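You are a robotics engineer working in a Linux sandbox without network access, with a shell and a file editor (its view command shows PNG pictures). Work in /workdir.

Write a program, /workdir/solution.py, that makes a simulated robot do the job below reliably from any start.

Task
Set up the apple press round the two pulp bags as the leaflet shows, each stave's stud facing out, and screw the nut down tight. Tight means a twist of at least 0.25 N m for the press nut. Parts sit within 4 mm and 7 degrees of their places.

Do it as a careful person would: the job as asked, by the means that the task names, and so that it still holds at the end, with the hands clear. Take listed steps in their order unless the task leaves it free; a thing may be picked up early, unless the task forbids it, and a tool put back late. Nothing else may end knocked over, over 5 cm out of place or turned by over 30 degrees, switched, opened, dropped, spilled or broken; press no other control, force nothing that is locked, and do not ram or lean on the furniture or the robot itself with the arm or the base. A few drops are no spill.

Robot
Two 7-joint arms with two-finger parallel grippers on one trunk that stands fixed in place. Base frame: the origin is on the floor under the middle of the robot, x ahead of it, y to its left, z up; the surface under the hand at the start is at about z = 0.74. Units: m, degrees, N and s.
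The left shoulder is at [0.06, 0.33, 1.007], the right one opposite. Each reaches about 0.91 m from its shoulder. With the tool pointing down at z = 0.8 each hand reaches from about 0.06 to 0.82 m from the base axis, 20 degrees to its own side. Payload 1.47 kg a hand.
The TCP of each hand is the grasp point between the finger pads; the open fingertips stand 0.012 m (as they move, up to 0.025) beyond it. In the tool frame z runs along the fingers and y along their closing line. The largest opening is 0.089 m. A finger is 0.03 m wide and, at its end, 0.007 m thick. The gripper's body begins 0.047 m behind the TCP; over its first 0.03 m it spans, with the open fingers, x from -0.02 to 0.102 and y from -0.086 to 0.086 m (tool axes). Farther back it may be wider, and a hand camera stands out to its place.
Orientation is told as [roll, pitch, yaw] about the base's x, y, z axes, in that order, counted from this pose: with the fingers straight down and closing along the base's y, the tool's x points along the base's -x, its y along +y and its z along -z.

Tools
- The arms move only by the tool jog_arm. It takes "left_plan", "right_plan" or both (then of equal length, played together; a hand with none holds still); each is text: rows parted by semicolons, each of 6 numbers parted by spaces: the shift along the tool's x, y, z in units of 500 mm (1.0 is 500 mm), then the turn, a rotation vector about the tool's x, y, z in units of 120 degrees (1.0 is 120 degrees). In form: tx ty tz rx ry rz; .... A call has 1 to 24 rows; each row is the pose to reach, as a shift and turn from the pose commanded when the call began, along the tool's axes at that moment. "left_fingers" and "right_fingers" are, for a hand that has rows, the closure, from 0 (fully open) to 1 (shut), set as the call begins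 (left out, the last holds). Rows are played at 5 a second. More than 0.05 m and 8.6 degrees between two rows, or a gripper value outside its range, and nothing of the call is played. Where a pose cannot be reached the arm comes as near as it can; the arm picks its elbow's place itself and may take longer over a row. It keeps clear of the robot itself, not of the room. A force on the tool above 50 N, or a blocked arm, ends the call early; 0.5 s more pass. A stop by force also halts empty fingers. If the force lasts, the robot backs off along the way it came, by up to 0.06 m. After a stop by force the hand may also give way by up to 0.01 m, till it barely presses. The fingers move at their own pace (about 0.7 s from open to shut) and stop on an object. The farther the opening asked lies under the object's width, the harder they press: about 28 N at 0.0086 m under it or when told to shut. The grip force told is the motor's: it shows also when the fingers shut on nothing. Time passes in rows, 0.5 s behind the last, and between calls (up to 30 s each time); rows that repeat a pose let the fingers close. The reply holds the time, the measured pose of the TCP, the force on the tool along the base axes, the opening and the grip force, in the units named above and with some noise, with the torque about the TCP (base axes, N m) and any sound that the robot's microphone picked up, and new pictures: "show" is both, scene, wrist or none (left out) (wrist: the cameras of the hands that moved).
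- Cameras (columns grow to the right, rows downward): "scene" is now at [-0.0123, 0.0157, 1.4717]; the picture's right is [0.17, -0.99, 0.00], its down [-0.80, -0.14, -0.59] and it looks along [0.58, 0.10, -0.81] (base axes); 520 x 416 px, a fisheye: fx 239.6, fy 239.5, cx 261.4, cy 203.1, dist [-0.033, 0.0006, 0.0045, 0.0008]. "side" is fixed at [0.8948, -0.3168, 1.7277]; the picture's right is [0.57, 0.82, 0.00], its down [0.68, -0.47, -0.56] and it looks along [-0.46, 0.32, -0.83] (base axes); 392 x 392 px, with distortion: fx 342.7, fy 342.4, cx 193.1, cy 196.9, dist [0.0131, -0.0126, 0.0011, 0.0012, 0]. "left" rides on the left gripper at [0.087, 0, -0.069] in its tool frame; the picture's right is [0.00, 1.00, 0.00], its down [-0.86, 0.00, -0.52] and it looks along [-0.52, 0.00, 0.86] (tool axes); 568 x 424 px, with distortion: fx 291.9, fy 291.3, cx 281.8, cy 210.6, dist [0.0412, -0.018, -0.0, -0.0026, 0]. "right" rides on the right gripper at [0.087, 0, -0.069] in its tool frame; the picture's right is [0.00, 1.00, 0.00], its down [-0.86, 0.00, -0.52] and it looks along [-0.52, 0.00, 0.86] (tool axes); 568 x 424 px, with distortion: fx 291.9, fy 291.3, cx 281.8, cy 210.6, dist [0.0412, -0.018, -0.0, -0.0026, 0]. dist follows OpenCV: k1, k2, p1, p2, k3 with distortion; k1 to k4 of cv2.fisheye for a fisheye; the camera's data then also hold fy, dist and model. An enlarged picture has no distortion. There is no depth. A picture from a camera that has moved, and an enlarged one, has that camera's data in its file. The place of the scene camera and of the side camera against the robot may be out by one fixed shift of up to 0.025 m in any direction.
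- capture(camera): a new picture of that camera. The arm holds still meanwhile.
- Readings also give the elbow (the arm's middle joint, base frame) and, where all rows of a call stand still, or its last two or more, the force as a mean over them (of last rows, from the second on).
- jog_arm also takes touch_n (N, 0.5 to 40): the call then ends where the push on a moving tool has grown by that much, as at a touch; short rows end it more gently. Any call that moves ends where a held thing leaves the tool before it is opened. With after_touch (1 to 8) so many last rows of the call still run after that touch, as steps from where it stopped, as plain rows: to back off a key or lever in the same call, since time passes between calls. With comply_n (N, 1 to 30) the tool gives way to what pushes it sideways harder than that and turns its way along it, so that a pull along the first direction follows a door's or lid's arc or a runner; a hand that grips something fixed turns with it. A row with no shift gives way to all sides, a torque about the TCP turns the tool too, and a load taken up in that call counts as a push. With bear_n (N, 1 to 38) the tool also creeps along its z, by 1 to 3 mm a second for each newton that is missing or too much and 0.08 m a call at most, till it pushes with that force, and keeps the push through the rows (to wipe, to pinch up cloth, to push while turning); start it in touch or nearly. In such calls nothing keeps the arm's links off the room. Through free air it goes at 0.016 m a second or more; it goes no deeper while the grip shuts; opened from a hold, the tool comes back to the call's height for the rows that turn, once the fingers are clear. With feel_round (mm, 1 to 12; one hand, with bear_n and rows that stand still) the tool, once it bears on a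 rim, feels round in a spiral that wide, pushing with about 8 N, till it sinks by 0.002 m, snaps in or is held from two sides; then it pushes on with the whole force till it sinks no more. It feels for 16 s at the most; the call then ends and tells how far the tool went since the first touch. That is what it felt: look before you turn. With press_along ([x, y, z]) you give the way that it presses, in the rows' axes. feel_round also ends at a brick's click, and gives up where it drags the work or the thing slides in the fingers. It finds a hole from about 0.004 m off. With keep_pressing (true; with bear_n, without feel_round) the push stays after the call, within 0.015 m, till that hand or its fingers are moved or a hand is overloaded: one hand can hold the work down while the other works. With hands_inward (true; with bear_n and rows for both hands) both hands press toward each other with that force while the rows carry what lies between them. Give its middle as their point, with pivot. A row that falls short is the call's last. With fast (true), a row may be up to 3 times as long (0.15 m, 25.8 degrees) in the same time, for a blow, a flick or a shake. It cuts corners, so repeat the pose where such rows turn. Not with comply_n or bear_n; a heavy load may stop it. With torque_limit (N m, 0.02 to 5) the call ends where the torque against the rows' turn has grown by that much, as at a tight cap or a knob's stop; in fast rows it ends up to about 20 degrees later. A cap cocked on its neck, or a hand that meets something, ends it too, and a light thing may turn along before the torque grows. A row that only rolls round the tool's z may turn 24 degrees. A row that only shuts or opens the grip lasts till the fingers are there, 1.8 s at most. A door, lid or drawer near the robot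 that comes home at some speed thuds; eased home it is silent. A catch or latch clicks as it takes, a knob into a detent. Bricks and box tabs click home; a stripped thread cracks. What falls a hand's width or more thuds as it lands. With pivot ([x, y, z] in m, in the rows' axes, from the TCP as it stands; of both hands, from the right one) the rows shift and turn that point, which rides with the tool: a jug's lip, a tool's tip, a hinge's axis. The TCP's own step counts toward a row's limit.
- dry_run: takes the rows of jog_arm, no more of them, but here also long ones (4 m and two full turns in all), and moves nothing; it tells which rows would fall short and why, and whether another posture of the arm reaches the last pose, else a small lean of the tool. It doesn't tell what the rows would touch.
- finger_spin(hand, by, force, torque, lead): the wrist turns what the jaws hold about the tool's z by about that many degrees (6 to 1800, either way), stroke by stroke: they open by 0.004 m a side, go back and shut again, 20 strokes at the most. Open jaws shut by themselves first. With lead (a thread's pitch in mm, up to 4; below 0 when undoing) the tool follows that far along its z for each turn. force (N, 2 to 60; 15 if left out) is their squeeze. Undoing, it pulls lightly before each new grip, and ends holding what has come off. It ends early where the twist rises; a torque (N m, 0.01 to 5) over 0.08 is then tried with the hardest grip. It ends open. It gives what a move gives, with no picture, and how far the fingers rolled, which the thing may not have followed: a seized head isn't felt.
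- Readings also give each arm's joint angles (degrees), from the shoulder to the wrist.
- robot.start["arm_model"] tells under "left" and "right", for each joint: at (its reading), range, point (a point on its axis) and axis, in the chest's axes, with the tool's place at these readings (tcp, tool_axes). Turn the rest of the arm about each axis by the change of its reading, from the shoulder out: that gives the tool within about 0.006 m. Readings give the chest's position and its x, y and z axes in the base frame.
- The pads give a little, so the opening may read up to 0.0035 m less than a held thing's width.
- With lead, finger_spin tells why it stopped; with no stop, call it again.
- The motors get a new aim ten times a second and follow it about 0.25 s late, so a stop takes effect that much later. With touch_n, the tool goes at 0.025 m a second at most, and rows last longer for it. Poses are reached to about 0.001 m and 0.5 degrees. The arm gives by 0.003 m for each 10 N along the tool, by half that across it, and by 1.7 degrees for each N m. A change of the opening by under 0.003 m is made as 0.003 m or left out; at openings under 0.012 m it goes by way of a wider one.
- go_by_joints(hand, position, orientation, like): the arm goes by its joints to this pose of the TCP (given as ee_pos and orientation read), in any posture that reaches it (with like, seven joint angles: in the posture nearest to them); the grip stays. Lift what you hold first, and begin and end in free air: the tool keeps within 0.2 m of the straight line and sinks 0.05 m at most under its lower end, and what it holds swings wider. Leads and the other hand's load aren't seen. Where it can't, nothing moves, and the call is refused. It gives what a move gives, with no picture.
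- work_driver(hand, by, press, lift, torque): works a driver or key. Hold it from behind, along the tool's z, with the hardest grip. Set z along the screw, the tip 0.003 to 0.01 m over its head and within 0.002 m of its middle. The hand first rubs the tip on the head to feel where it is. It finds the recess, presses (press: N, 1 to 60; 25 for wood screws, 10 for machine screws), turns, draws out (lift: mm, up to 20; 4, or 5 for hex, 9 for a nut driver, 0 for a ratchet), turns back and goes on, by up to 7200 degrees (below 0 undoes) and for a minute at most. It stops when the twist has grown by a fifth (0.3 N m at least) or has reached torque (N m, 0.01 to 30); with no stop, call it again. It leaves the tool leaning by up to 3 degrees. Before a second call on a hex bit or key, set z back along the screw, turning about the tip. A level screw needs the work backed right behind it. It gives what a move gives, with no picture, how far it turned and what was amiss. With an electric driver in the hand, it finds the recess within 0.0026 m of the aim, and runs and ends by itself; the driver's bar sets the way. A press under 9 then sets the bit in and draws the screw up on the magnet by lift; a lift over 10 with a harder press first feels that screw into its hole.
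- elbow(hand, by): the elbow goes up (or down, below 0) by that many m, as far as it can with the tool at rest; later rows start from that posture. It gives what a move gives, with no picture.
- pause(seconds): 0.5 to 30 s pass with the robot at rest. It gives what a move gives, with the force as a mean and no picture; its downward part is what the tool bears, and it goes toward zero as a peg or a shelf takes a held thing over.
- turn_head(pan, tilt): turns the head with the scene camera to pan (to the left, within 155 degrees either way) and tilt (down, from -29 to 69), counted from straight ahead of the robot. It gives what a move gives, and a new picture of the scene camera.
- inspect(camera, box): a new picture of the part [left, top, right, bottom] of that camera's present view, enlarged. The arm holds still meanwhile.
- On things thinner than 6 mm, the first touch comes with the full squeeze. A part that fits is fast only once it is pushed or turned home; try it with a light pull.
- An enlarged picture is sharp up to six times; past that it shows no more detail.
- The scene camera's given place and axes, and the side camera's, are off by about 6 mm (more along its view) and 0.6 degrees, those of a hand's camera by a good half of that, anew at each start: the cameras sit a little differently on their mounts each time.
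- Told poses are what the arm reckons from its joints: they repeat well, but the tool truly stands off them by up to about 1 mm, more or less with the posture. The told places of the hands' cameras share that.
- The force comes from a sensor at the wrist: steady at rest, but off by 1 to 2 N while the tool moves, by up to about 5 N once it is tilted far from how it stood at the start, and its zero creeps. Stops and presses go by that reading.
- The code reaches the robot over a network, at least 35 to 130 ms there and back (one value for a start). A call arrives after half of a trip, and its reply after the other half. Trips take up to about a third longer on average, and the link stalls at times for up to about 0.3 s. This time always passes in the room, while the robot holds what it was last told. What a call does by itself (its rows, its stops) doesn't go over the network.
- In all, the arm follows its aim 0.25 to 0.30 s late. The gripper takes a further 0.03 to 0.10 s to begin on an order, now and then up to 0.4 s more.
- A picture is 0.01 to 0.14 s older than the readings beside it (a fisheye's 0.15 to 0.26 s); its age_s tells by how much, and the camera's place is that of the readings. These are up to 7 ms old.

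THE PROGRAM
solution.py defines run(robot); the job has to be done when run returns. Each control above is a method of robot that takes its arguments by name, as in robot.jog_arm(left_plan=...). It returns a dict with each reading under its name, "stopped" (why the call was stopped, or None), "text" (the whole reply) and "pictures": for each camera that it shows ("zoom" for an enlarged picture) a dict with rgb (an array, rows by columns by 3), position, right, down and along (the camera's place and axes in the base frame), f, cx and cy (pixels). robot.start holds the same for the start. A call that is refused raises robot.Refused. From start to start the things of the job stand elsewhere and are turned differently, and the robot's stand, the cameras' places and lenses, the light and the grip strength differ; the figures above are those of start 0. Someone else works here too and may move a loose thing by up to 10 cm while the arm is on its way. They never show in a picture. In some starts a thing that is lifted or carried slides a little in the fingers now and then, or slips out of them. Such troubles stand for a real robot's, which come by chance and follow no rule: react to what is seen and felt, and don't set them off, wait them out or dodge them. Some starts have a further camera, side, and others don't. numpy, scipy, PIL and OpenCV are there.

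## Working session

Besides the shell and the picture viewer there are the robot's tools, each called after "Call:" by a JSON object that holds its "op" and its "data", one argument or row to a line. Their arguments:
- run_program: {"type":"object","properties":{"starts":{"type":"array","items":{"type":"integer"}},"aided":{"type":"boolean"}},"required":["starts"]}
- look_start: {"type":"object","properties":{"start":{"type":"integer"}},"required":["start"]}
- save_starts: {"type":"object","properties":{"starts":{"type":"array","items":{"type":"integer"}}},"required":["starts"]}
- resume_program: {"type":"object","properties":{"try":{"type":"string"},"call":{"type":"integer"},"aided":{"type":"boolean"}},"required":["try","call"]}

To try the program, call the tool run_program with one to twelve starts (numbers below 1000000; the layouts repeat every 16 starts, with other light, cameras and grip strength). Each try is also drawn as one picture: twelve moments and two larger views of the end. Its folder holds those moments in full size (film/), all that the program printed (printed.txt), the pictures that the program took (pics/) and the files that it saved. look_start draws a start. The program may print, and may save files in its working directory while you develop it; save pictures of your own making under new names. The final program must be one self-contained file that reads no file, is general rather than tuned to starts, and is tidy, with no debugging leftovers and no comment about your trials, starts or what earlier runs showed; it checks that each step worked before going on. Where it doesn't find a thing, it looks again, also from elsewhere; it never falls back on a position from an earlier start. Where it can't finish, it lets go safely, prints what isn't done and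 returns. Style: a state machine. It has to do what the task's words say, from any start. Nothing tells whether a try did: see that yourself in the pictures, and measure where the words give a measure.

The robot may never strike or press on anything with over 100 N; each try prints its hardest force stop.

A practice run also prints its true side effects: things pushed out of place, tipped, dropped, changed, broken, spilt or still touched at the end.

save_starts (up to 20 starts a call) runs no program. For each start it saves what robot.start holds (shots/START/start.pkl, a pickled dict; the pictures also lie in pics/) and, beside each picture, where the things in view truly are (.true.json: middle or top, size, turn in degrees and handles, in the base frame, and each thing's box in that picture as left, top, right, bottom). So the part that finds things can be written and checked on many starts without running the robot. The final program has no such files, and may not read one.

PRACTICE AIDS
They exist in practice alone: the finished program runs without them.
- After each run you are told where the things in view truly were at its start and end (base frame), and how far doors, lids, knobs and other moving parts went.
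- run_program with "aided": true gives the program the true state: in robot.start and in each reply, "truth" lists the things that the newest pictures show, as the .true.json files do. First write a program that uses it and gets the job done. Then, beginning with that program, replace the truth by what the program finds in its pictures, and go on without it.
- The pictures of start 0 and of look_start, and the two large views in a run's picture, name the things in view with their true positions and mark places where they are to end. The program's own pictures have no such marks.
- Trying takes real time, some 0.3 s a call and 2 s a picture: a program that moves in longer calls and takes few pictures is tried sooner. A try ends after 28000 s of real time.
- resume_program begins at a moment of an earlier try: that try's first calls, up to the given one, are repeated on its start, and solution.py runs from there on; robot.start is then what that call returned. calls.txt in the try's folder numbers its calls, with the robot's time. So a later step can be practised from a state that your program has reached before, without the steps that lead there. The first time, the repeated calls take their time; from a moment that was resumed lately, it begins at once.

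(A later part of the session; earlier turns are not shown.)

```bash
cd /workdir && cat src/f_bench.py src/g_arms.py
```

```text
# ---------------------------------------------------------------- what is known of the bench

STUD_CONTRAST = 0.12


class Setback(Exception):
    """A step did not work out."""


class Part:
    """A thing on the bench, in a hand or in its seat."""

    def __init__(self, kind, T):
        self.kind, self.shape, self.pose = kind, kind.shape, T
        self.seat, self.stud_seen = None, False

    @property
    def middle(self):
        return place(self.pose, self.shape.middle)

    @property
    def body(self):
        return self.shape, self.pose


def overlaps(shape, T, others):
    """Whether a good bit of the shape would lie inside other things."""
    core = place(T, shape.core)
    return sum((other.distance(place(inverse(U), core)) < 0).sum() for other, U in others) > 0.1 * len(core)


def stud_mark(T, view, blockers):
    """How much the spot for a stave's stud differs from the face round it; None if it is out of sight."""
    sight = unit(place(inverse(T), view.pose[:3, 3]) - STUD)
    face = np.vstack([[(5, y, z) for y in (-10, 0, 10) for z in (8, 44)], [(5, y, 26) for y in (-12, 12)]]) * MM
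    stud = STUD + np.vstack([level(circle(2.5, 8), x)[:, [2, 0, 1]] for x in (-2, 0.5, 3)]) * MM
    if sight[0] < 0.4 or not view.shows(place(T, stud), 3, blockers).all():
        return None
    face = face[view.shows(place(T, face), 3, blockers)]
    if len(face) < 4:
        return None
    round_it, on_it = (tones(sample(view.smooth, view.project(place(T, p))[0][None])[0]) for p in (face, stud))
    return np.linalg.norm((on_it[:, None] - round_it) * [2, 2, 1], axis=2).min(1).mean()


def find_stud(stave, views, blockers):
    """Turns a stave's pose so that its stud is where the views show it, or else where it is likeliest."""
    twins = [stave.pose @ twin for twin in STAVE_TWINS]
    marks = [[mark for view in views if (mark := stud_mark(T, view, blockers)) is not None] for T in twins]
    marks = np.array([np.median(found) if found else np.nan for found in marks])
    strongest, second = np.sort(np.nan_to_num(marks))[:-3:-1]
    if strongest > max(STUD_CONTRAST, 2 * second):
        stave.pose, stave.stud_seen = twins[np.nanargmax(marks)], True
    elif not stave.stud_seen:
        odds = [4 * T[2, 2] - T[2, 0] - 9 * (mark < STUD_CONTRAST) for T, mark in zip(twins, marks)]
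        stave.pose = twins[np.argmax(odds)]


class Bench:
    """The parts found so far."""

    def __init__(self):
        self.parts, self.vacated = [], []

    @property
    def press(self):
        return next(iter(self.of(BASES)), None)

    def of(self, kind):
        return [part for part in self.parts if part.kind is kind]

    def loose(self, kind):
        return [part for part in self.of(kind) if part.seat is None]

    def missing(self, kind):
        return kind.count - len(self.of(kind))

    def bodies(self, *spare):
        return [part.body for part in self.parts if part not in spare]

    def neighbours(self, parts):
        """The loose parts of other kinds that lie near any of these."""
        return [other for other in self.parts if other.seat is None and other.kind.grasps and other not in parts
                and gap(*other.body, [part.body for part in parts], 0.04) < 0.04]

    def move_press(self, T):
        """Takes a new pose for the press, and for all that sits on it."""
        change = T @ inverse(self.press.pose)
        for part in self.parts:
            if part.seat is not None or part.kind is BASES:
                part.pose = change @ part.pose

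    def fit(self, kind, guesses, views, spare=(), blockers=()):
        """The best fit of a resting part from any of the guesses, tried against its lookalikes."""
        views = best_views(views, place(guesses[0], kind.shape.middle), 6) or views
        allowed = spread(8, 6, 6, 6, 10, 12) if kind is STAVES else spread(6, 6, 1, 0.3, 0.3, 8)
        blockers = self.bodies(*spare) + list(blockers)

        def best(poses):
            fits = [Fit(kind.shape, T, views, allowed, (6, 4, 2.5, 1.5), blockers) for T in poses]
            for fit in fits:
                fit.cover = coverage(kind.shape, fit.pose, kind.colour, views, blockers)
            return max(fits, key=lambda fit: fit.merit)
        fit = best(guesses)
        if fit.quality > 0.6 * kind.sure and kind.lookalikes:
            fit = best([fit.pose] + [fit.pose @ change for change in kind.lookalikes])
        return fit

    def search(self, kind, views, low, high, effort):
        """Adds what the views show of the missing parts of a kind. More effort tries more, and asks less."""
        guesses = Space(views, low, high, kind.colour, self.parts).guesses(kind.rests)
        fits = []
        for poses in itertools.islice(guesses, 2 * self.missing(kind) + 1 + 6 * effort):
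            taken = [(kind.shape, fit.pose) for fit in fits if fit.quality > kind.sure + 0.1]
            if not overlaps(kind.shape, poses[0], taken):
                fits.append(self.fit(kind, poses[:3 + 4 * effort], views))
        for fit in sorted(fits, key=lambda fit: -fit.merit):
            good = fit.convinces(kind.sure - 0.04 * effort)
            if good and self.missing(kind) and not overlaps(kind.shape, fit.pose, self.bodies()):
                self.parts.append(Part(kind, fit.pose))
                if kind is STAVES:
                    find_stud(self.parts[-1], views, self.bodies(self.parts[-1]))

    def find_press(self, views):
        """Looks for the press base anew; its sockets leave ten turns open, and its spout tells which."""
        guesses = Space(views, (0.25, -0.45), (0.85, 0.45), RED, ()).guesses(BASES.rests)
        fits = [self.fit(BASES, poses[:4], views, self.parts) for poses in itertools.islice(guesses, 3)]
        fit = max(fits, key=lambda fit: fit.merit, default=None)
        if fit and fit.quality > 0.3 and fit.merit > 1:
            return max((fit.pose @ T for T in turns(36)), key=lambda T: coverage(SPOUT, T, RED, views, ()))
        return None

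    def refind_press(self, views):
        fit = self.fit(BASES, [self.press.pose], views, [self.press])
        found = fit.pose if fit.convinces(BASES.sure) else self.find_press(views)
        if found is None:
            raise Setback('the press base is not in sight')
        self.move_press(found)

    def refit_press(self, view):
        """Trims the press's pose to how a near view shows it."""
        fit = Fit(PRESS, self.press.pose, [view], spread(1.5, 1.5, 0.5, 0.01, 0.01, 0.7), (2.5, 1.5, 1, 1),
                  self.bodies(self.press))
        if fit.quality > BASES.sure:
            self.move_press(fit.pose)
        elif fit.count > 60 and fit.quality < 0.3:
            raise Setback('the press base is not where it was')

    def is_seated(self, part, seat, views):
        """Whether the views show a part near enough to its seat."""
        fit = Fit(part.shape, seat, views, spread(3, 3, 3, 3, 3, 5), (4, 2.5, 1.5, 1), self.bodies(part))
        return (fit.quality > part.kind.sure - 0.1 and apart(fit.pose, seat)[1] < 5.5
                and np.linalg.norm(place(fit.pose, part.shape.middle) - place(seat, part.shape.middle)) < 3.5 * MM)

    def refit(self, part, views):
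        """Measures a resting part again; tells whether it is still about where it was."""
        fit = self.fit(part.kind, [part.pose], views, [part])
        if not fit.convinces(part.kind.sure - 0.08):
            return False
        part.pose = fit.pose
        if part.kind is STAVES:
            find_stud(part, views, self.bodies(part))
        return True

    def survey(self, views, low, high):
        """Measures the loose things that the views show again, and searches an area for those that are missing."""
        for part in [part for part in self.parts if part.seat is None and part.kind is not BASES]:
            shown = sum(view.shows(part.middle[None], 40, self.bodies(part))[0] for view in views)
            if shown >= 2 and not self.refit(part, views):
                self.parts.remove(part)
        for effort in range(3):
            for kind in KINDS:
                if self.missing(kind):
                    self.search(kind, views, low, high, effort)

    def spans(self, spots):
        """Which spots lie among the things that stand on the bench, and so on its top."""
        hull = ConvexHull([part.middle[:2] for part in self.parts] + self.vacated).equations
        return (spots @ hull[:, :2].T + hull[:, 2]).max(-1) < 0


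# ---------------------------------------------------------------- the arms

DOWN = pose(np.diag([-1.0, 1.0, -1.0]))
DETOURS = sorted(itertools.product((0, -0.1, -0.2, 0.1), (0, -0.12, 0.12), (0.0, 0.06, 0.14, 0.24)), key=np.linalg.norm)
SIDEWAYS = level(circle(1, 8), 0)
SLIDES = [shift(*by) @ turn(Y, angle) for angle in (0, 6, -6, 13, -13, 21, -21, 30, -30)
          for by in np.array([(0, 0, 0), (0, 0, 7), (7, 0, 0), (-7, 0, 0)]) * MM]
FREE, CRUISE = 25 * MM, TABLE + 0.09


class NoWay(Setback):
    """An arm can't go where it is wanted, and stands still in free air."""


class Chain:
    """An arm's kinematics, worked out for many postures at once (radians)."""

    STIFFNESS = np.array([0.1, 0.1, 1, 0, 0.3, 0, 0.05])

    def __init__(self, start, side):
        model = start['arm_model'][side]
        chest = pose(np.transpose(start['chest axes']), start['chest position'])
        self.tool = chest @ pose(np.transpose(model['tool_axes']), model['tcp'])
        self.at, (self.low, self.high) = np.radians(model['at']), np.radians(model['range']).T
        self.points = np.vstack([place(chest, model['point']), self.tool[:3, 3]])
        self.axes = unit(np.array(model['axis']) @ chest[:3, :3].T)
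        self.crosses = np.array([np.cross(np.eye(3), axis) for axis in self.axes])

    def forward(self, q):
        """The tool's poses, and a point on each joint's axis with that axis."""
        angle = (q - self.at)[..., None, None]
        turns = np.eye(3) + np.sin(angle) * self.crosses + (1 - np.cos(angle)) * (self.crosses @ self.crosses)
        tools = np.tile(shift(self.points[0]), (len(q), 1, 1))
        points, axes = np.empty((2, len(q), 7, 3))
        R, p = tools[:, :3, :3], tools[:, :3, 3]
        for j in range(7):
            points[:, j], axes[:, j] = p, R @ self.axes[j]
            R = R @ turns[:, j]
            p = p + R @ (self.points[j + 1] - self.points[j])
        tools[:, :3, :3], tools[:, :3, 3] = R @ self.tool[:3, :3], p
        return tools, points, axes

    def crowding(self, q):
        """How far each joint is inside the margin at its range's ends, with its sign."""
        return np.maximum(0, q - self.high + 0.45) - np.maximum(0, self.low + 0.45 - q)

    def strain(self, q):
        return (self.STIFFNESS * q ** 2 + 20 * self.crowding(q) ** 2).sum(-1)

    def solve(self, goals, q, steps=30):
        """Easy postures near q that reach the goals, and whether they do."""
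        for step in range(steps):
            tools, points, axes = self.forward(q)
            spin = Rotation.from_matrix(goals[:, :3, :3] @ tools[:, :3, :3].transpose(0, 2, 1)).as_rotvec()
            miss = np.hstack([goals[:, :3, 3] - tools[:, :3, 3], 0.3 * spin])
            rates = np.concatenate([np.cross(axes, tools[:, None, :3, 3] - points), 0.3 * axes], 2)
            late = step >= steps - 6
            ease = (0 if late else -0.3) * (self.STIFFNESS * q + 5 * self.crowding(q))
            square = rates.transpose(0, 2, 1) @ rates + (1e-5 if late else 1e-3) * np.eye(6)
            wanted = miss - np.einsum('nj,njk->nk', ease, rates)
            change = ease + (rates @ np.linalg.solve(square, wanted[..., None]))[..., 0]
            q = q + change / np.maximum(1, abs(change).max(1, keepdims=True) / 0.4)
            q = np.clip(q, self.low + 0.05, self.high - 0.05)
        span = np.linalg.norm(points[:, 5] - points[:, 1], axis=1)
        return q, (np.linalg.norm(miss, axis=1) < MM) & (span < 0.635)

    def postures(self, goals, near):
        """For each goal the best posture and its cost, which is infinite where it is out of reach."""
        goals = np.array(goals).reshape(-1, 4, 4)
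        wrist = goals[:, :3, 3] - 0.2 * goals[:, :3, 2] - self.points[0]
        seeds = np.tile([[0, 0, 0, 1.7, 0, 1.4, roll] for roll in (-2.0, 0, 2.0)] + [near], (len(goals), 1, 1))
        seeds[:, :3, 0] = self.axes[0, 2] * np.arctan2(wrist[:, 1:2], wrist[:, :1])
        q, reached = self.solve(np.repeat(goals, 4, 0), seeds.reshape(-1, 7))
        cost = np.where(reached, self.strain(q) + 0.15 * abs(q - near).max(1), np.inf).reshape(-1, 4)
        return q.reshape(-1, 4, 7)[np.arange(len(goals)), cost.argmin(1)], cost.min(1)

    def bones(self, q):
        """Points along the middle of the arm from the shoulder to the wrist."""
        points = self.forward(q)[1][:, [1, 3, 4, 6]]
        share = np.linspace(0, 1, 6)[:, None, None, None]
        return np.concatenate(points[:, :-1] * (1 - share) + points[:, 1:] * share, axis=1)


def line(start, goal, step=0.04, angle=7.5):
    """Poses in even steps on the straight way to the goal."""
    x = untwist(inverse(start) @ goal)
    count = int(max(np.linalg.norm(x[:3]) / step, np.degrees(np.linalg.norm(x[3:])) / angle)) + 1
    return [start @ twist(x * k / count) for k in range(1, count + 1)]


def paced(poses, step=0.045, angle=8.0):
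    """Rows along a path that start and end gently."""
    lengths = [max(d / step, a / angle) for d, a in map(apart, poses, poses[1:])]
    marks = np.concatenate([[0], np.cumsum(lengths)])
    rows, done, pace = [], 0.0, 0.0
    while done < marks[-1] - 1e-9:
        pace = min(1.0, pace + 0.4, max(0.08, 0.6 * (marks[-1] - done)))
        done = min(done + pace, marks[-1])
        k = min(np.searchsorted(marks, done) - 1, len(lengths) - 1)
        rows.append(poses[k] @ twist(untwist(inverse(poses[k]) @ poses[k + 1]) * (done - marks[k]) / lengths[k]))
    return rows + [poses[-1]]


def finely(poses, step=0.006):
    return [poses[0], *joined(*[line(a, b, step, 3) for a, b in zip(poses, poses[1:])])]


class Mover:
    """A gripper at some opening with what it carries, and the things that both have to keep off."""

    def __init__(self, opening, things, load=()):
        self.things, self.moving = things, [(gripper(whole_mm(opening)), np.eye(4)), *load]

    def room(self, tool, within, floor=TABLE):
        """The least room all round at a pose of the tool, up to `within`."""
        for solids, hold in self.moving:
            T = tool @ hold
            within = gap(solids, T, self.things, min(within, place(T, solids.corners)[:, 2].min() - floor))
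        return within

    def is_free(self, tool):
        """Whether a pose is in free air, where the arm may move fast and by its joints."""
        return self.room(tool, FREE, CRUISE) >= FREE

    def is_clear(self, path, margin, growth=0.2, floor=TABLE):
        """Whether a path keeps the margin, or gains on the room at its ends where that is less."""
        ends = [(T[:3, 3], self.room(T, margin, floor)) for T in (path[0], path[-1])]
        for k in sorted(range(len(path)), key=lambda k: (k % 4 != 1, k)):
            need = min(margin, *(room - MM + growth * np.linalg.norm(path[k][:3, 3] - at) for at, room in ends))
            if self.room(path[k], margin, floor) < need:
                return False
        return True

    def ways_out(self, T):
        """Ways from a pose into free air, the plainest first: straight up, or first some other way."""
        if self.is_free(T):
            yield [T]
        aslant = [unit(Z + aside * way) for aside in (0.35, 1, 8) for way in SIDEWAYS]
        for growth, ways in ((0.15, [Z, -T[:3, 2]]), (0, [Z, -T[:3, 2]]), (0.15, aslant), (0, aslant)):
            for way in ways:
                if not self.is_clear([*finely([T, shift(way * 0.024) @ T], 0.004), T], 0.003, growth):
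                    continue
                for distance in (0,) if way is Z else (0.03, 0.05, 0.08):
                    bend = shift(way * distance) @ T
                    out = next(filter(self.is_free, (raised(bend, h) for h in np.arange(0, 0.23, 0.015))), None)
                    if out is not None and self.is_clear(finely([T, bend, out]), 0.003, growth):
                        yield [T, out] if way is Z else [T, bend, out]
                        break


class Arm:
    """One arm with its gripper and camera. It plans its ways round what the bench knows of."""

    def __init__(self, robot, side, bench):
        self.robot, self.side, self.bench = robot, side, bench
        self.sign = 1 if side == 'left' else -1
        self.other = self.held = self.hold = self.width = None
        self.read(robot.start)
        self.chain, self.camera = Chain(robot.start, side), Camera(robot.start['pictures'][side], self.tool)
        self.home = self.camera.aimed((0.36, self.sign * 0.52, 1.17), (0.40, self.sign * 0.48, TABLE), 180)

    def read(self, reply):
        def reading(name):
            return np.array(reply[f'{self.side}_{name}'], float)
        axes = Rotation.from_euler('xyz', reading('orientation'), degrees=True).as_matrix()
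        self.tool = pose(axes, reading('ee_pos')) @ DOWN
        self.joints = np.radians(reading('joint angles'))
        self.opening, self.force, self.moment = float(reading('opening')), reading('contact_force'), reading('moment')
        if self.held:
            self.held.pose = self.tool @ self.hold

    def take(self, part, width):
        self.held, self.hold, self.width = part, inverse(self.tool) @ part.pose, width

    def grips(self, width):
        return width - 4.5 * MM < self.opening < width + 3.5 * MM

    def call(self, control, **arguments):
        try:
            reply = getattr(self.robot, control)(**arguments)
        except self.robot.Refused as refusal:
            raise NoWay(f'{control} was refused: {refusal}') from refusal
        self.read(reply)
        self.other.read(reply)
        for arm in (self, self.other):
            if arm.held and arm.opening < 4 * MM:
                lost, arm.held = arm.held, None
                self.bench.parts.remove(lost)
                raise Setback(f'the {lost.kind.name} left the {arm.side} hand')
        return reply

    def play(self, rows, opening=None, **options):
        """Plays poses as rows; tells why they were stopped, if they were."""
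        if opening is not None:
            options[f'{self.side}_fingers'] = float(np.clip(1 - opening / FULL_OPENING, 0, 1))
        base = self.tool
        for first in range(0, len(rows), 24):
            steps = [untwist(inverse(base) @ row) / np.repeat([0.5, np.radians(120)], 3)
                     for row in rows[first:first + 24]]
            options[f'{self.side}_plan'] = ';'.join(' '.join(f'{v:.6f}' for v in step) for step in steps)
            stopped = self.call('jog_arm', **options)['stopped']
            if stopped:
                return stopped
            base = rows[first + len(steps) - 1]
        return None

    def move(self, *goals, speed=0.2, **options):
        """Moves on straight lines through the goals, in free air."""
        stopped = self.play(paced([self.tool, *goals], speed / 5), **options)
        if stopped or apart(self.tool, goals[-1])[0] > 6 * MM:
            raise Setback(f'the {self.side} arm did not get there ({stopped})')

    def feel(self, goal, force, step=5 * MM, **options):
        """Moves slowly towards the goal; tells whether it touched something on the way."""
        return bool(self.play(line(self.tool, goal, step, 2), touch_n=force, **options))

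    def fingers(self, opening):
        self.play([self.tool], opening)

    def picture(self, target=None, radius=None):
        """A picture of everything in sight, or an enlarged one of a ball round the target."""
        if target is None:
            taken = self.robot.capture(camera=self.side)['pictures'][self.side]
        else:
            window = self.camera.window(self.tool, target, radius)
            taken = self.robot.inspect(camera=self.side, box=window)['pictures']['zoom']
        return View(taken, self.camera, self.tool, self.opening)

    @property
    def body(self):
        return gripper(whole_mm(self.opening)), self.tool

    def mover(self, opening=None):
        things = self.bench.bodies(self.held) + [self.other.body]
        load = [(self.held.shape, self.hold)] if self.held else []
        return Mover(self.opening if opening is None else opening, things, load)

    def links_are_free(self, postures, other_posture=None):
        """Whether the links keep off the things on the bench and, if its posture is given, the other arm."""
        bones = self.chain.bones(postures).reshape(-1, 3)
        if other_posture is not None:
            others = self.other.chain.bones(other_posture[None])[0]
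            tools = self.chain.forward(postures)[0]
            hands = np.vstack([tools[:, :3, 3] - 0.08 * tools[:, :3, 2], bones])
            if np.linalg.norm(hands[:, None] - others, axis=2).min() < 0.15:
                return False
        return bones[:, 2].min() > TABLE + 0.09 and all(
            solids.nearest(place(inverse(T), bones), 0.08) >= 0.08 for solids, T in self.bench.bodies())

    def trace(self, poses, posture):
        """The posture in which the arm ends if it follows the poses from the given one; None if it can't."""
        for T in poses:
            (posture,), (reached,) = self.chain.solve(T[None], posture[None], 6)
            if not reached:
                return None
        return posture

    def way_out(self, mover, T, posture):
        """The first of a mover's ways out that the arm can follow, with its last posture."""
        for way in itertools.islice(mover.ways_out(T), 6):
            if (last := self.trace(way, posture)) is not None:
                return way, last
        return None

    def can_swing(self, mover, first, last):
        postures = np.linspace(first, last, int(abs(last - first).max() / 0.05) + 2)
        path = self.chain.forward(postures)[0]
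        ends = path[[0, -1], :3, 3]
        off_line = np.linalg.norm(path[:, :3, 3] - np.linspace(*ends, len(path)), axis=1).max()
        return (path[:, 2, 3].min() > ends[:, 2].min() - 0.045 and off_line < 0.19
                and self.links_are_free(postures, self.other.joints) and mover.is_clear(path, FREE - 2 * MM, 0, CRUISE))

    def route(self, goal, posture):
        """Legs to the goal: a pose each, with a posture where the arm is to go by its joints."""
        mover = self.mover()
        if mover.room(goal, MM) < MM or not self.links_are_free(posture[None], self.other.joints):
            return None
        if abs(posture - self.joints).max() < 0.3 and apart(self.tool, goal)[0] < 0.1:
            if mover.is_clear(finely([self.tool, goal]), 0.012):
                return [(goal, None)]
        leave, arrive = self.way_out(mover, self.tool, self.joints), self.way_out(mover, goal, posture)
        if not leave or not arrive:
            return None
        vias = self.vias(mover, leave[1], arrive[1])
        if vias is None:
            return None
        way_out, way_in = ([(T, None) for T in way] for way in (leave[0][1:], arrive[0][-2::-1]))
        return [*way_out, *vias, (arrive[0][-1], arrive[1]), *way_in]

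    def vias(self, mover, first, last):
        """Up to two poses, with their postures, by way of which the arm can swing between two postures."""
        if self.can_swing(mover, first, last):
            return []
        halfway = np.linspace(first, last, 9)[[4, 2, 6, 0, 8]]
        vias = np.array([shift(by) @ T for by in DETOURS for T in self.chain.forward(halfway)[0]])
        postures, reached = self.chain.solve(vias, np.tile(halfway, (len(DETOURS), 1)), 10)
        starts, ends = [], []
        for via in zip(vias[reached], postures[reached]):
            if mover.room(via[0], 0.04, CRUISE) >= 0.04:
                from_first, to_last = self.can_swing(mover, first, via[1]), self.can_swing(mover, via[1], last)
                if from_first and to_last:
                    return [via]
                starts += [via] * from_first
                ends += [via] * to_last
        for one, two in itertools.product(starts[::len(starts) // 6 + 1], ends[::len(ends) // 6 + 1]):
            if self.can_swing(mover, one[1], two[1]):
                return [one, two]
        return None

    def swing(self, goal, posture):
        angles = Rotation.from_matrix((goal @ DOWN)[:3, :3]).as_euler('xyz', degrees=True)
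        stopped = self.call('go_by_joints', hand=self.side, position=goal[:3, 3].tolist(),
                            orientation=angles.tolist(), like=np.degrees(posture).tolist())['stopped']
        if stopped:
            raise Setback(f'the {self.side} arm was stopped ({stopped})')

    def is_at(self, goal):
        distance, angle = apart(self.tool, goal)
        return distance < 2 * MM and angle < 1

    def follow(self, legs):
        for goal, posture in legs:
            if posture is not None:
                self.swing(goal, posture)
            elif not self.is_at(goal):
                self.move(goal, speed=0.12)

    def travel(self, goals, costs=0.0, postures=None):
        """Goes to the easiest of the goals that it can get to, and returns its index."""
        if postures is None:
            postures, strains = self.chain.postures(goals, self.joints)
            costs = costs + strains
        costs = costs + np.zeros(len(goals))
        for k in np.argsort(costs)[:min(10, np.isfinite(costs).sum())]:
            with contextlib.suppress(NoWay):
                if postures[k] is not None and (legs := self.route(goals[k], postures[k])):
                    self.follow(legs)
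                    return k
        raise NoWay(f'the {self.side} arm has no clear way')

    def leave(self):
        """Gets out into free air; by feel and straight up where the known things leave no way."""
        if found := self.way_out(self.mover(), self.tool, self.joints):
            self.follow([(T, None) for T in found[0]])
        elif self.feel(raised(self.tool, 0.12), 12):
            raise Setback(f'the {self.side} hand is caught')

    def ease_in(self, way, opening):
        """Follows a way, by feel where the room gets scarce; tells how far short of its end it stopped."""
        mover, path = self.mover(opening), finely([self.tool, *way], 0.005)
        near = next((k for k, T in enumerate(path) if mover.room(T, 0.012) < 0.012), len(path) - 1)
        if near > 6:
            self.move(*path[1:near], opening=opening)
        elif abs(self.opening - opening) > 3 * MM:
            self.fingers(opening)
        self.play(path[near * (near > 6):], touch_n=6)
        return apart(self.tool, way[-1])[0]

    def grip(self, part, width):
        """Shuts the fingers on a part, which leaves the other hand if that has it."""
        opening = self.opening
        self.fingers(0)
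        if not self.grips(width):
            self.fingers(opening)
            raise Setback(f'the {self.side} hand missed the {part.kind.name}')
        self.other.held = None
        self.take(part, width)

    def release(self, opening):
        self.held = None
        self.fingers(opening)

    def measure_load(self, view):
        """Finds in a view how the held part sits in the fingers, in which it may have slid or turned."""
        part, closing = self.held, abs(self.hold[1, :3])
        allowed = spread(*4 - 3.2 * closing, *1.5 + 7 * closing)
        blockers = self.bench.bodies(part) + [self.body] * (view.camera is not self.camera)

        def best(slides):
            return max((Fit(part.shape, self.tool @ slide @ self.hold, [view], allowed, blockers=blockers)
                        for slide in slides), key=lambda fit: fit.quality)
        fit = best([np.eye(4)])
        if fit.quality < part.kind.sure + 0.1:
            fit = best(SLIDES)
        if fit.quality < part.kind.sure - 0.1:
            raise Setback(f'the {part.kind.name} cannot be made out in the {self.side} hand')
        part.pose = fit.pose
        self.take(part, self.width)

    @property
    def is_home(self):
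        return apart(self.tool, self.home)[0] < 0.11

    def go_home(self):
        if not self.is_home:
            self.travel([self.home, raised(self.home, 0.08), shift(0.1, 0, 0) @ self.home], np.arange(3))

    def ready_to_look(self):
        self.other.go_home()
        if self.opening < FULL_OPENING - 3 * MM:
            self.leave()
            if self.mover(FULL_OPENING).room(self.tool, 5 * MM) < 5 * MM:
                self.go_home()
            self.fingers(FULL_OPENING)

    def aim(self, eye, target, yaw):
        """Brings the camera to a point, turned by about yaw; tells whether it could get there."""
        asides = np.array([0, 30, -30, 60, -60, 120, -120, 180])
        try:
            self.travel([self.camera.aimed(eye, target, yaw + aside) for aside in asides], abs(asides) / 20)
        except NoWay:
            return False
        return True

    def look(self, target, sights, distance, costs=0.0):
        """Turns the camera to a target along any of the lines of sight, which point away from it."""
        eyes = [target + distance * unit(sight) for sight in sights]
        goals = [self.camera.aimed(eye, target, yaw) for eye in eyes for yaw in range(0, 360, 30)]
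        mover = self.mover()
        blocked = [0 if mover.is_free(goal) else np.inf for goal in goals]
        return self.travel(goals, np.repeat(costs + np.zeros(len(sights)), 12) + blocked) // 12
```

```bash
cd /workdir && cat src/h_plans.py src/z_run.py dev/build.py dev/dev_run.py
```

```text
# ---------------------------------------------------------------- planning

# Each plan names the arm and the part, and the pose and posture in which the tool is to act.
Pick = collections.namedtuple('Pick', 'arm part tool posture way opening grasp')
Drag = collections.namedtuple('Drag', 'arm part tool posture way opening by')
Placing = collections.namedtuple('Placing', 'arm part tool posture opening seat place')
HandOver = collections.namedtuple('HandOver', 'arm part tool posture grasp taker_posture')

PASSING_SLACK, STAND_OFF = 7 * MM, 0.06
STROKE = [turn(Z, a) for a in range(0, 181, 20)]


def cheapest(options, work_out, enough=4):
    """The best cost and plan from options that each begin with what they cost at the least.

    `work_out` takes the rest of an option and gives what it adds to that cost with the plan, or None.
    """
    best = np.inf, None
    for cost, *option in sorted(options, key=lambda option: option[0]):
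        if cost >= best[0] or not enough:
            break
        if found := work_out(*option):
            best, enough = min(best, (cost + found[0], found[1]), key=lambda pair: pair[0]), enough - 1
    return best


@contextlib.contextmanager
def supposing(part, T):
    """Takes a part to be elsewhere for a while."""
    before, part.pose = part.pose, T
    try:
        yield
    finally:
        part.pose = before


def points_down(tool, within):
    return -tool[2, 2] > np.cos(np.radians(within))


def finger_room(part, grasp, things):
    """The tool's pose and the opening with the most room for a grasp, and the cost of what they lack."""
    def room(short, slack):
        tool = backed(part.pose @ grasp.pose, short)
        if place(tool, fingers(whole_mm(grasp.width)).corners)[:, 2].min() < TABLE + 0.8 * MM:
            return 0
        return min(Mover(grasp.width + 2 * by, things).room(tool, 4 * MM, 0) for by in (slack, 0))

    def work_out(short, slack):
        if (found := room(short, slack)) >= MM:
            return 0.25 * (4 - found / MM), (backed(part.pose @ grasp.pose, short), grasp.width + 2 * slack)
        return None
    slacks = part.kind.slack
    if room(grasp.short, slacks[-1]) < MM:
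        return np.inf, None
    return cheapest([((0.08 * short + 0.2 * (slacks[0] - slack)) / MM, short, slack)
                     for short in np.unique(np.linspace(0, grasp.short, 4)) for slack in slacks], work_out)


def can_pass(tool, width, grasp):
    """Whether a hand can come to a grasp while the other holds the part at `tool`, and that one can then leave."""
    hands = [(raised(tool, 2), width + 2 * PASSING_SLACK), (raised(grasp.pose, 2), grasp.width + 2 * PASSING_SLACK)]
    return all(Mover(opening, [(gripper(whole_mm(other_opening)), U)]).room(backed(T, by), 0.007) >= 0.007
               for by in np.linspace(0, STAND_OFF, 4) for (T, opening), (U, other_opening) in (hands, hands[::-1]))


class Planner:
    """Finds ways to take, pass and put down parts. Each method gives a cost and a plan, or infinity and None."""

    def __init__(self, bench, arms):
        self.bench, self.arms, self.failed = bench, arms, []

    def reaches(self, arm, tools):
        """For each pose of the tool a posture and its cost, which is higher where much the same has failed."""
        postures, costs = arm.chain.postures(tools, arm.joints)
        for T in self.failed:
            differences = abs(np.reshape(tools, (-1, 4, 4)) - T)
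            costs += 1.5 * ((differences[:, :3, 3].max(1) < 0.012) & (differences[:, :3, :3].max((1, 2)) < 0.2))
        return zip(postures, costs)

    def approach(self, arm, part, grasp, posture):
        """Works out a pick by one grasp: the way in for the open hand, and a way out with the part."""
        things = self.bench.bodies(part)
        cost, found = finger_room(part, grasp, things)
        if not found or not arm.links_are_free(posture[None]):
            return None
        tool, opening = found
        way_in = arm.way_out(Mover(opening, things + [part.body]), tool, posture)
        load = [] if part.seat is not None else [(part.shape, inverse(tool) @ part.pose)]
        way_out = way_in and arm.way_out(Mover(grasp.width, things, load), tool, posture)
        if not way_out:
            return None
        cost += 0.2 * (len(way_in[0]) > 2) + 0.8 * (len(way_out[0]) > 2)
        return cost, Pick(arm, part, tool, way_in[1], way_in[0][::-1], opening, grasp)

    def pick(self, parts, seats):
        """Taking one of the parts for one of the seats, or with no seats to lay it aside."""
        @functools.cache
        def seating_cost(arm, grasp):
            return self.seating(arm, parts[0].kind, inverse(grasp.pose), grasp.width, seats, None)[0]

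        def onward_cost(arm, part, grasp):
            if grasp in part.kind.setting and seating_cost(arm, grasp) < np.inf:
                return seating_cost(arm, grasp)
            if part.kind is STAVES:
                for taking in STAVE_TOPS:
                    if can_pass(grasp.pose, grasp.width, taking) and seating_cost(arm.other, taking) < np.inf:
                        return 1.2
                if any(can_pass(grasp.pose, grasp.width, taking) for taking in STAVE_BOTTOMS):
                    return 3
            return 8

        def work_out(arm, part, grasp, posture):
            found = self.approach(arm, part, grasp, posture)
            return found and (found[0] + (onward_cost(arm, part, grasp) if seats else 0), found[1])
        ways = [(part, grasp) for part in parts for grasp in part.kind.grasps if points_down(part.pose @ grasp.pose, 60)]
        tools, options = [part.pose @ grasp.pose for part, grasp in ways], []
        for arm in self.arms if ways else ():
            for (part, grasp), tool, (posture, cost) in zip(ways, tools, self.reaches(arm, tools)):
                cost += grasp.cost + 1 + tool[2, 2] - 8 * (part.middle[2] - TABLE) - 0.3 * arm.other.is_home
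                options.append((cost, arm, part, grasp, posture))
        return cheapest(options, work_out, 8)

    def seating(self, arm, kind, hold, width, seats, part):
        """Putting a part that an arm holds so into one of the seats."""
        things = self.bench.bodies(part)

        def work_out(seat, T, tool, posture):
            slacks = [(min(Mover(width + 2 * by, things).room(tool, 3 * MM) for by in (slack, 0)), slack)
                      for slack in (5 * MM, 4 * MM, 3 * MM)]
            room, slack = max(slacks, key=lambda pair: pair[0] + 0.4 * pair[1])
            path = [tool @ turned for turned in (STROKE if kind is NUTS else STROKE[:1])]
            if room >= MM and arm.links_are_free(posture[None]) and arm.trace(path, posture) is not None:
                return 0.3 * (3 - room / MM), Placing(arm, part, tool, posture, width + 2 * slack, seat, T)
            return None
        places = [(seat, T, self.bench.press.pose @ T @ inverse(hold)) for seat in seats for T in kind.seats[seat]]
        places = [(seat, T, tool) for seat, T, tool in places if points_down(tool, 45)]
        found = self.reaches(arm, [tool for _, _, tool in places]) if places else ()
        return cheapest([(cost + 0.25 * seats.index(seat), seat, T, tool, posture)
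                         for (seat, T, tool), (posture, cost) in zip(places, found)], work_out, 3)

    def hand_over(self, giver, seats):
        """Passing a stave so that the other hand has it by its top end or, failing that, by its bottom end."""
        part, taker, held_at = giver.held, giver.other, inverse(giver.hold)
        things = self.bench.bodies(part)
        tops = [(grasp.cost + self.seating(taker, STAVES, inverse(grasp.pose), grasp.width, seats, part)[0], grasp)
                for grasp in STAVE_TOPS if can_pass(held_at, giver.width, grasp)]
        takings = sorted([pair for pair in tops if pair[0] < np.inf], key=lambda pair: pair[0])[:6]
        end = np.eye(4) if takings else turn(X, 180)
        takings = takings or [(grasp.cost, grasp) for grasp in STAVE_BOTTOMS if can_pass(held_at, giver.width, grasp)][:8]
        if not takings:
            return np.inf, None
        middle = self.bench.press.pose[:3, 3]
        spots = [shift(middle + [-0.1, y, 0.21]) @ turn(Z, taker.sign * towards) @ turn(Y, lean) @ roll @ end
                 for y in (0.19, -0.19) for towards in (60, 90, 120) for lean in (0, 25, 50, 75) for roll in turns(30)]
        if part.stud_seen:
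            spots.append(part.pose)
        gives = [(cost - 0.6 * giver.is_at(T @ held_at), T, posture)
                 for T, (posture, cost) in zip(spots, self.reaches(giver, [T @ held_at for T in spots]))]
        pairs = list(itertools.product(sorted(gives, key=lambda give: give[0])[:90], takings))
        takes = self.reaches(taker, [T @ grasp.pose for (_, T, _), (_, grasp) in pairs])

        def work_out(T, posture, grasp, taker_posture):
            for arm, tool, joints in ((giver, T @ held_at, posture), (taker, T @ grasp.pose, taker_posture)):
                if not all(Mover(0.05, things, [(STAVE, inverse(tool) @ T)]).is_free(backed(tool, by))
                           for by in (0, STAND_OFF)) or arm.trace([backed(tool, STAND_OFF)], joints) is None:
                    return None
            if giver.links_are_free(posture[None], taker_posture) and taker.links_are_free(taker_posture[None], posture):
                return 0, HandOver(giver, part, T @ held_at, posture, grasp, taker_posture)
            return None
        return cheapest([(give + taking + take, T, posture, grasp, taker_posture)
                         for ((give, T, posture), (taking, grasp)), (taker_posture, take) in zip(pairs, takes)], work_out)

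    def free_spots(self, part):
        """The roomiest spots on the bench among the things, each some way from the others."""
        spots = np.mgrid[-0.3:0.3:0.02, -0.6:0.6:0.02].reshape(2, -1).T + self.bench.press.pose[:2, 3]
        spots = spots[self.bench.spans(spots)]
        rooms = np.min([solids.distance(place(inverse(T), level(spots, TABLE + height)))
                        for solids, T in self.bench.bodies(part) for height in (0.005, 0.04)], 0)
        chosen = []
        for spot in spots[np.argsort(-rooms)]:
            if len(chosen) < 16 and all(np.linalg.norm(spot - other) > 0.05 for other in chosen):
                chosen.append(spot)
        return chosen

    def clearing(self, arm, seats):
        """Putting what an arm holds on a free spot from where it can go on to one of the seats."""
        part = arm.held
        things = self.bench.bodies(part)

        def work_out(T, tool, posture):
            opening = arm.width + 2 * part.kind.slack[0]
            room = Mover(opening, things, [(part.shape, arm.hold)]).room(tool, 0.03, 0)
            if room < 0.006 or Mover(opening, ()).room(tool, MM) < 0 or not arm.links_are_free(posture[None]):
                return None
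            with supposing(part, T):
                onward = min(self.pick([part], seats)[0], 12) if seats else 0
            return 60 * (0.03 - room) + onward, Placing(arm, part, tool, posture, opening, None, T)
        places = [on_table(*spot, yaw) @ Rest(part.shape, 1, 1, stance).pose for spot in self.free_spots(part)
                  for stance in part.kind.stances for yaw in range(0, 360, 30)]
        places = [T for T in places if points_down(T @ inverse(arm.hold), 55)]
        tools = [T @ inverse(arm.hold) for T in places]
        found = self.reaches(arm, tools) if tools else ()
        return cheapest([(cost + 1 + tool[2, 2], T, tool, posture)
                         for T, tool, (posture, cost) in zip(places, tools, found)], work_out, 8)

    def drag(self, parts, seats):
        """Drawing one of the parts, with shut fingers on its top, to where it can be taken."""
        def work_out(arm, part, tool, posture):
            things = self.bench.bodies(part)
            way_in = Mover(0, things).room(tool, 4 * MM, 0) >= 4 * MM and arm.way_out(Mover(0, things), tool, posture)
            if not way_in or not arm.links_are_free(posture[None]):
                return None
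            mover = Mover(0, things, [(part.shape, inverse(tool) @ part.pose)])

            def leads_on(by):
                if mover.is_clear([*finely([tool, shift(by) @ tool]), tool], 3 * MM, 0, 0):
                    with supposing(part, shift(by) @ part.pose):
                        cost = self.pick([part], seats)[0]
                    return cost < np.inf and (cost, Drag(arm, part, tool, way_in[1], way_in[0][::-1], 0, by))
                return None
            ways = [way * length for way in level(circle(1, 16, heading(tool)), 0) for length in (0.02, 0.035, 0.05)]
            best = cheapest([(10 * np.linalg.norm(by) - 40 * mover.room(shift(by) @ tool, 0.025, 0), by)
                             for by in ways if self.bench.spans((part.middle + by)[:2]) or by[:2] @ (
                                 self.bench.press.pose[:2, 3] - part.middle[:2]) > 0], leads_on, 2)
            return best[1] and best
        tops = [(part, grasp, next(T for T in (raised(part.pose @ grasp.pose, h) for h in np.arange(0, 0.2, 0.002))
                                   if Mover(0, [part.body]).room(T, MM, 0) >= MM))
                for part in parts for grasp in part.kind.grasps
                if points_down(part.pose @ grasp.pose, 12) and np.ptp(place(part.pose, part.shape.corners)[:, 2]) < 0.045]
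        return cheapest([(cost + grasp.cost, arm, part, tool, posture) for arm in (self.arms if tops else ())
                         for (part, grasp, tool), (posture, cost) in zip(tops, self.reaches(arm, [T for *_, T in tops]))],
                        work_out, 2)


def run(robot):
    Job(robot).run()
"""build.py [final] [exp.py] [resume=RUN:CALL[:state]]: joins src parts into solution.py"""
import sys,glob,pickle,base64
parts=sorted(glob.glob('/workdir/src/[a-y]_*.py'))
parts+=['/workdir/src/z_run.py'] if 'final' in sys.argv else ['/workdir/dev/dev_run.py']+[a for a in sys.argv[1:] if a.endswith('.py')]
s=''.join(open(f).read() for f in parts)
for a in sys.argv[1:]:
    if a.startswith('resume='):
        run,n,*name=a[7:].split(':')
        snaps=pickle.load(open(glob.glob(f'/workdir/runs/{run}*/trace.pkl')[0],'rb'))['snaps']
        snap=[x for x in snaps if x[0]==int(n)]
        snap=([x for x in snap if name and x[1]==name[0]] or snap)[0]
        snap=(snap[0],name[0] if name else snap[1],snap[2]); print('resume at',snap[:2])
        s=s.replace('RESUME = None','RESUME = %r'%base64.b85encode(pickle.dumps(snap)))
compile(s,'solution.py','exec')
open('/workdir/solution.py','w').write(s); print(len(s.splitlines()),'lines')


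# ---- development harness (not part of the final program)
import base64, io, pickle, time, traceback, zlib
np.set_printoptions(precision=2, suppress=True, linewidth=220)
RESUME = None
STOP_AFTER = None
LOG = []


class Tap:
    def __init__(self, robot, n=0):
        self.robot, self.n, self.t, self.replies = robot, n, robot.start['t'], {}
        self.start, self.Refused = robot.start, robot.Refused

    def __getattr__(self, name):
        def call(**kw):
            try:
                r = getattr(self.robot, name)(**kw)
            except self.Refused as e:
                note('   REFUSED', name, e); self.replies.setdefault(('refused', self.n), []).append((name, str(e))); raise
            self.n += 1; self.t = r.get('t', self.t)
            self.replies[self.n] = (name, kw, {k: v for k, v in r.items() if k != 'pictures'}, list(r.get('pictures') or {}))
            if r.get('stopped'): note('   stop', self.n, r['stopped'][:150])
            if 'sound' in r.get('text', '') or 'heard' in r.get('text', ''): note('   SOUND', self.n, [l for l in r['text'].splitlines() if 'sound' in l or 'heard' in l])
            return r
        return call


def note(*a):
    line = ' '.join(str(round(float(x), 3)) if isinstance(x, (float, np.floating)) else str(x) for x in a)
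    LOG.append(line)
    with open('log.txt', 'a') as f: f.write(line + '\n')


def mm(T):
    x = untwist(T); return np.r_[x[:3] * 1000, np.degrees(x[3:])].round(1)


def _statics():
    out = {}
    for k in KINDS:
        out[id(k)] = ('kind', k.name); out[id(k.shape)] = ('shape', k.name)
        for i, g in enumerate(k.grasps): out[id(g)] = ('grasp', k.name, i)
    return out


def freeze(job):
    st = _statics()
    class P(pickle.Pickler):
        def persistent_id(self, o):
            if o is job.arms[0].robot: return ('robot',)
            if isinstance(o, type) and globals().get(o.__name__) is o: return ('class', o.__name__)
            return st.get(id(o))
    f = io.BytesIO(); P(f).dump(job); return zlib.compress(f.getvalue())


def thaw(data, robot):
    kinds = {k.name: k for k in KINDS}
    class U(pickle.Unpickler):
        def persistent_load(self, p):
            if p[0] == 'robot': return robot
            if p[0] == 'class': return globals()[p[1]]
            k = kinds[p[1]]
            return k if p[0] == 'kind' else k.shape if p[0] == 'shape' else k.grasps[min(p[2], len(k.grasps) - 1)]
    return U(io.BytesIO(zlib.decompress(data))).load()


def tell_plan(p):
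    if p is None: return ''
    s = f'{type(p).__name__} {p.arm.side[0]} {p.part.kind.name} at {(p.part.middle*1000).round().astype(int)} tip {(place(inverse(p.part.pose), p.tool[:3,3])*1000).round().astype(int) if type(p).__name__ in ("Pick","Drag") else (p.tool[:3,3]*1000).round().astype(int)} z {p.tool[:3,2]}'
    for k in ('opening', 'seat', 'by'):
        if hasattr(p, k): s += f' {k} {np.round(getattr(p, k), 3) if getattr(p, k) is not None else None}'
    if hasattr(p, 'way'): s += f' way {len(p.way)}'
    return s


SNAPS, FITS = [], []


def _wrap_state(name):
    inner = getattr(Job, name)
    def state(self):
        tap = self.arms[0].robot
        SNAPS.append((tap.n, name, freeze(self)))
        note(f'[{tap.n} t={tap.t:.0f} cpu={time.process_time():.0f}]', name.upper(), tell_plan(self.plan) if name in ('look', 'find_stud', 'hand_over', 'seat') else '')
        if STOP_AFTER and STOP_AFTER(self, name): return State.DONE
        try:
            return inner(self)
        except Setback as e:
            note('   SETBACK', e); raise
    setattr(Job, name, state)


for _s in State:
    if _s is not State.DONE: _wrap_state(_s.name.lower())


def _wrap(owner, name, tell):
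    inner = owner[name] if isinstance(owner, dict) else getattr(owner, name)
    def f(*a, **k):
        first = len(FITS); before = tell(*a) if tell else None
        try:
            r = inner(*a, **k)
        except Setback:
            r = 'setback'; raise
        finally:
            best = max(FITS[first:], key=lambda f: f.merit, default=None)
            if before: before(locals().get('r'), best)
            del FITS[first:]
        return r
    owner.__setitem__(name, f) if isinstance(owner, dict) else setattr(owner, name, f)


_fit_init = Fit.__init__
def _fit(self, *a, **k):
    _fit_init(self, *a, **k); FITS.append(self)
Fit.__init__ = _fit


def _moved(label, part):
    T = part.pose
    return lambda r, f: note('  ', label, part.kind.name, r if r is not None else '', *(('q', f.quality, 'c', f.cover, 'n', f.count, mm(inverse(T) @ f.pose)) if f else ()))


def _parts(b):
    def tell(r, f):
        note('   found', ' '.join(f'{k.name[:5]}:{len(b.of(k))}' for k in KINDS), 'MISSING ' + ','.join(k.name for k in KINDS if b.missing(k)) if any(map(b.missing, KINDS)) else '')
    return tell


_wrap(Bench, 'refit', lambda b, p, v: _moved('refit', p) if len(v) == 1 else (lambda r, f, m=_moved('refit', p): r or m(r, f)))
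_wrap(Bench, 'refit_press', lambda b, *a: _moved('press', b.press))
_wrap(Bench, 'is_seated', lambda b, p, *a: _moved('seated', p))
_wrap(Bench, 'survey', lambda b, *a: _parts(b))
_wrap(Arm, 'measure_load', lambda a, v: _moved('load', a.held))
_wrap(Arm, 'grip', lambda a, p, w: lambda r, f: note('   grip', a.opening * 1000, a.force, a.other.force))
_wrap(Arm, 'feel', lambda a, g, *k: lambda r, f: note('   feel', r, mm(inverse(g) @ a.tool), a.force, a.moment))
_wrap(Arm, 'ease_in', lambda a, w, o: lambda r, f: note('   ease', mm(inverse(w[-1]) @ a.tool), a.force))
_wrap(globals(), 'calibrate', lambda p, v: lambda r, f: note('   calibrate', r[1], r[0][:3, 3] * 1000, heading(r[0]), *[mm(inverse(c.told) @ c.mount) for c in dict.fromkeys(w.camera for w in v)]))
_wrap(globals(), 'find_stud', lambda s, v, b: (lambda r, f, T=s.pose: note('   stud', s.stud_seen, 'flip', round(apart(T, s.pose)[1]), [m and round(float(m), 2) for m in (stud_mark(s.pose @ t, v[0], b) for t in STAVE_TWINS)])) if len(v) == 1 else None)


def run(robot):
    if RESUME:
        n, name, data = pickle.loads(base64.b85decode(RESUME))
        tap = Tap(robot, n); job = thaw(data, tap); state = State[name.upper()]
    else:
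        tap = Tap(robot); job = Job(tap); state = State.FIND_PRESS
    try:
        job.run(state)
    except Exception:
        note(traceback.format_exc()); print(traceback.format_exc()[-1200:])
    finally:
        note('END', tap.n, tap.t, time.process_time())
        SNAPS.append((tap.n, 'finish', freeze(job)))
        pickle.dump(dict(snaps=SNAPS, replies=tap.replies), open('trace.pkl', 'wb'))
    return job
```

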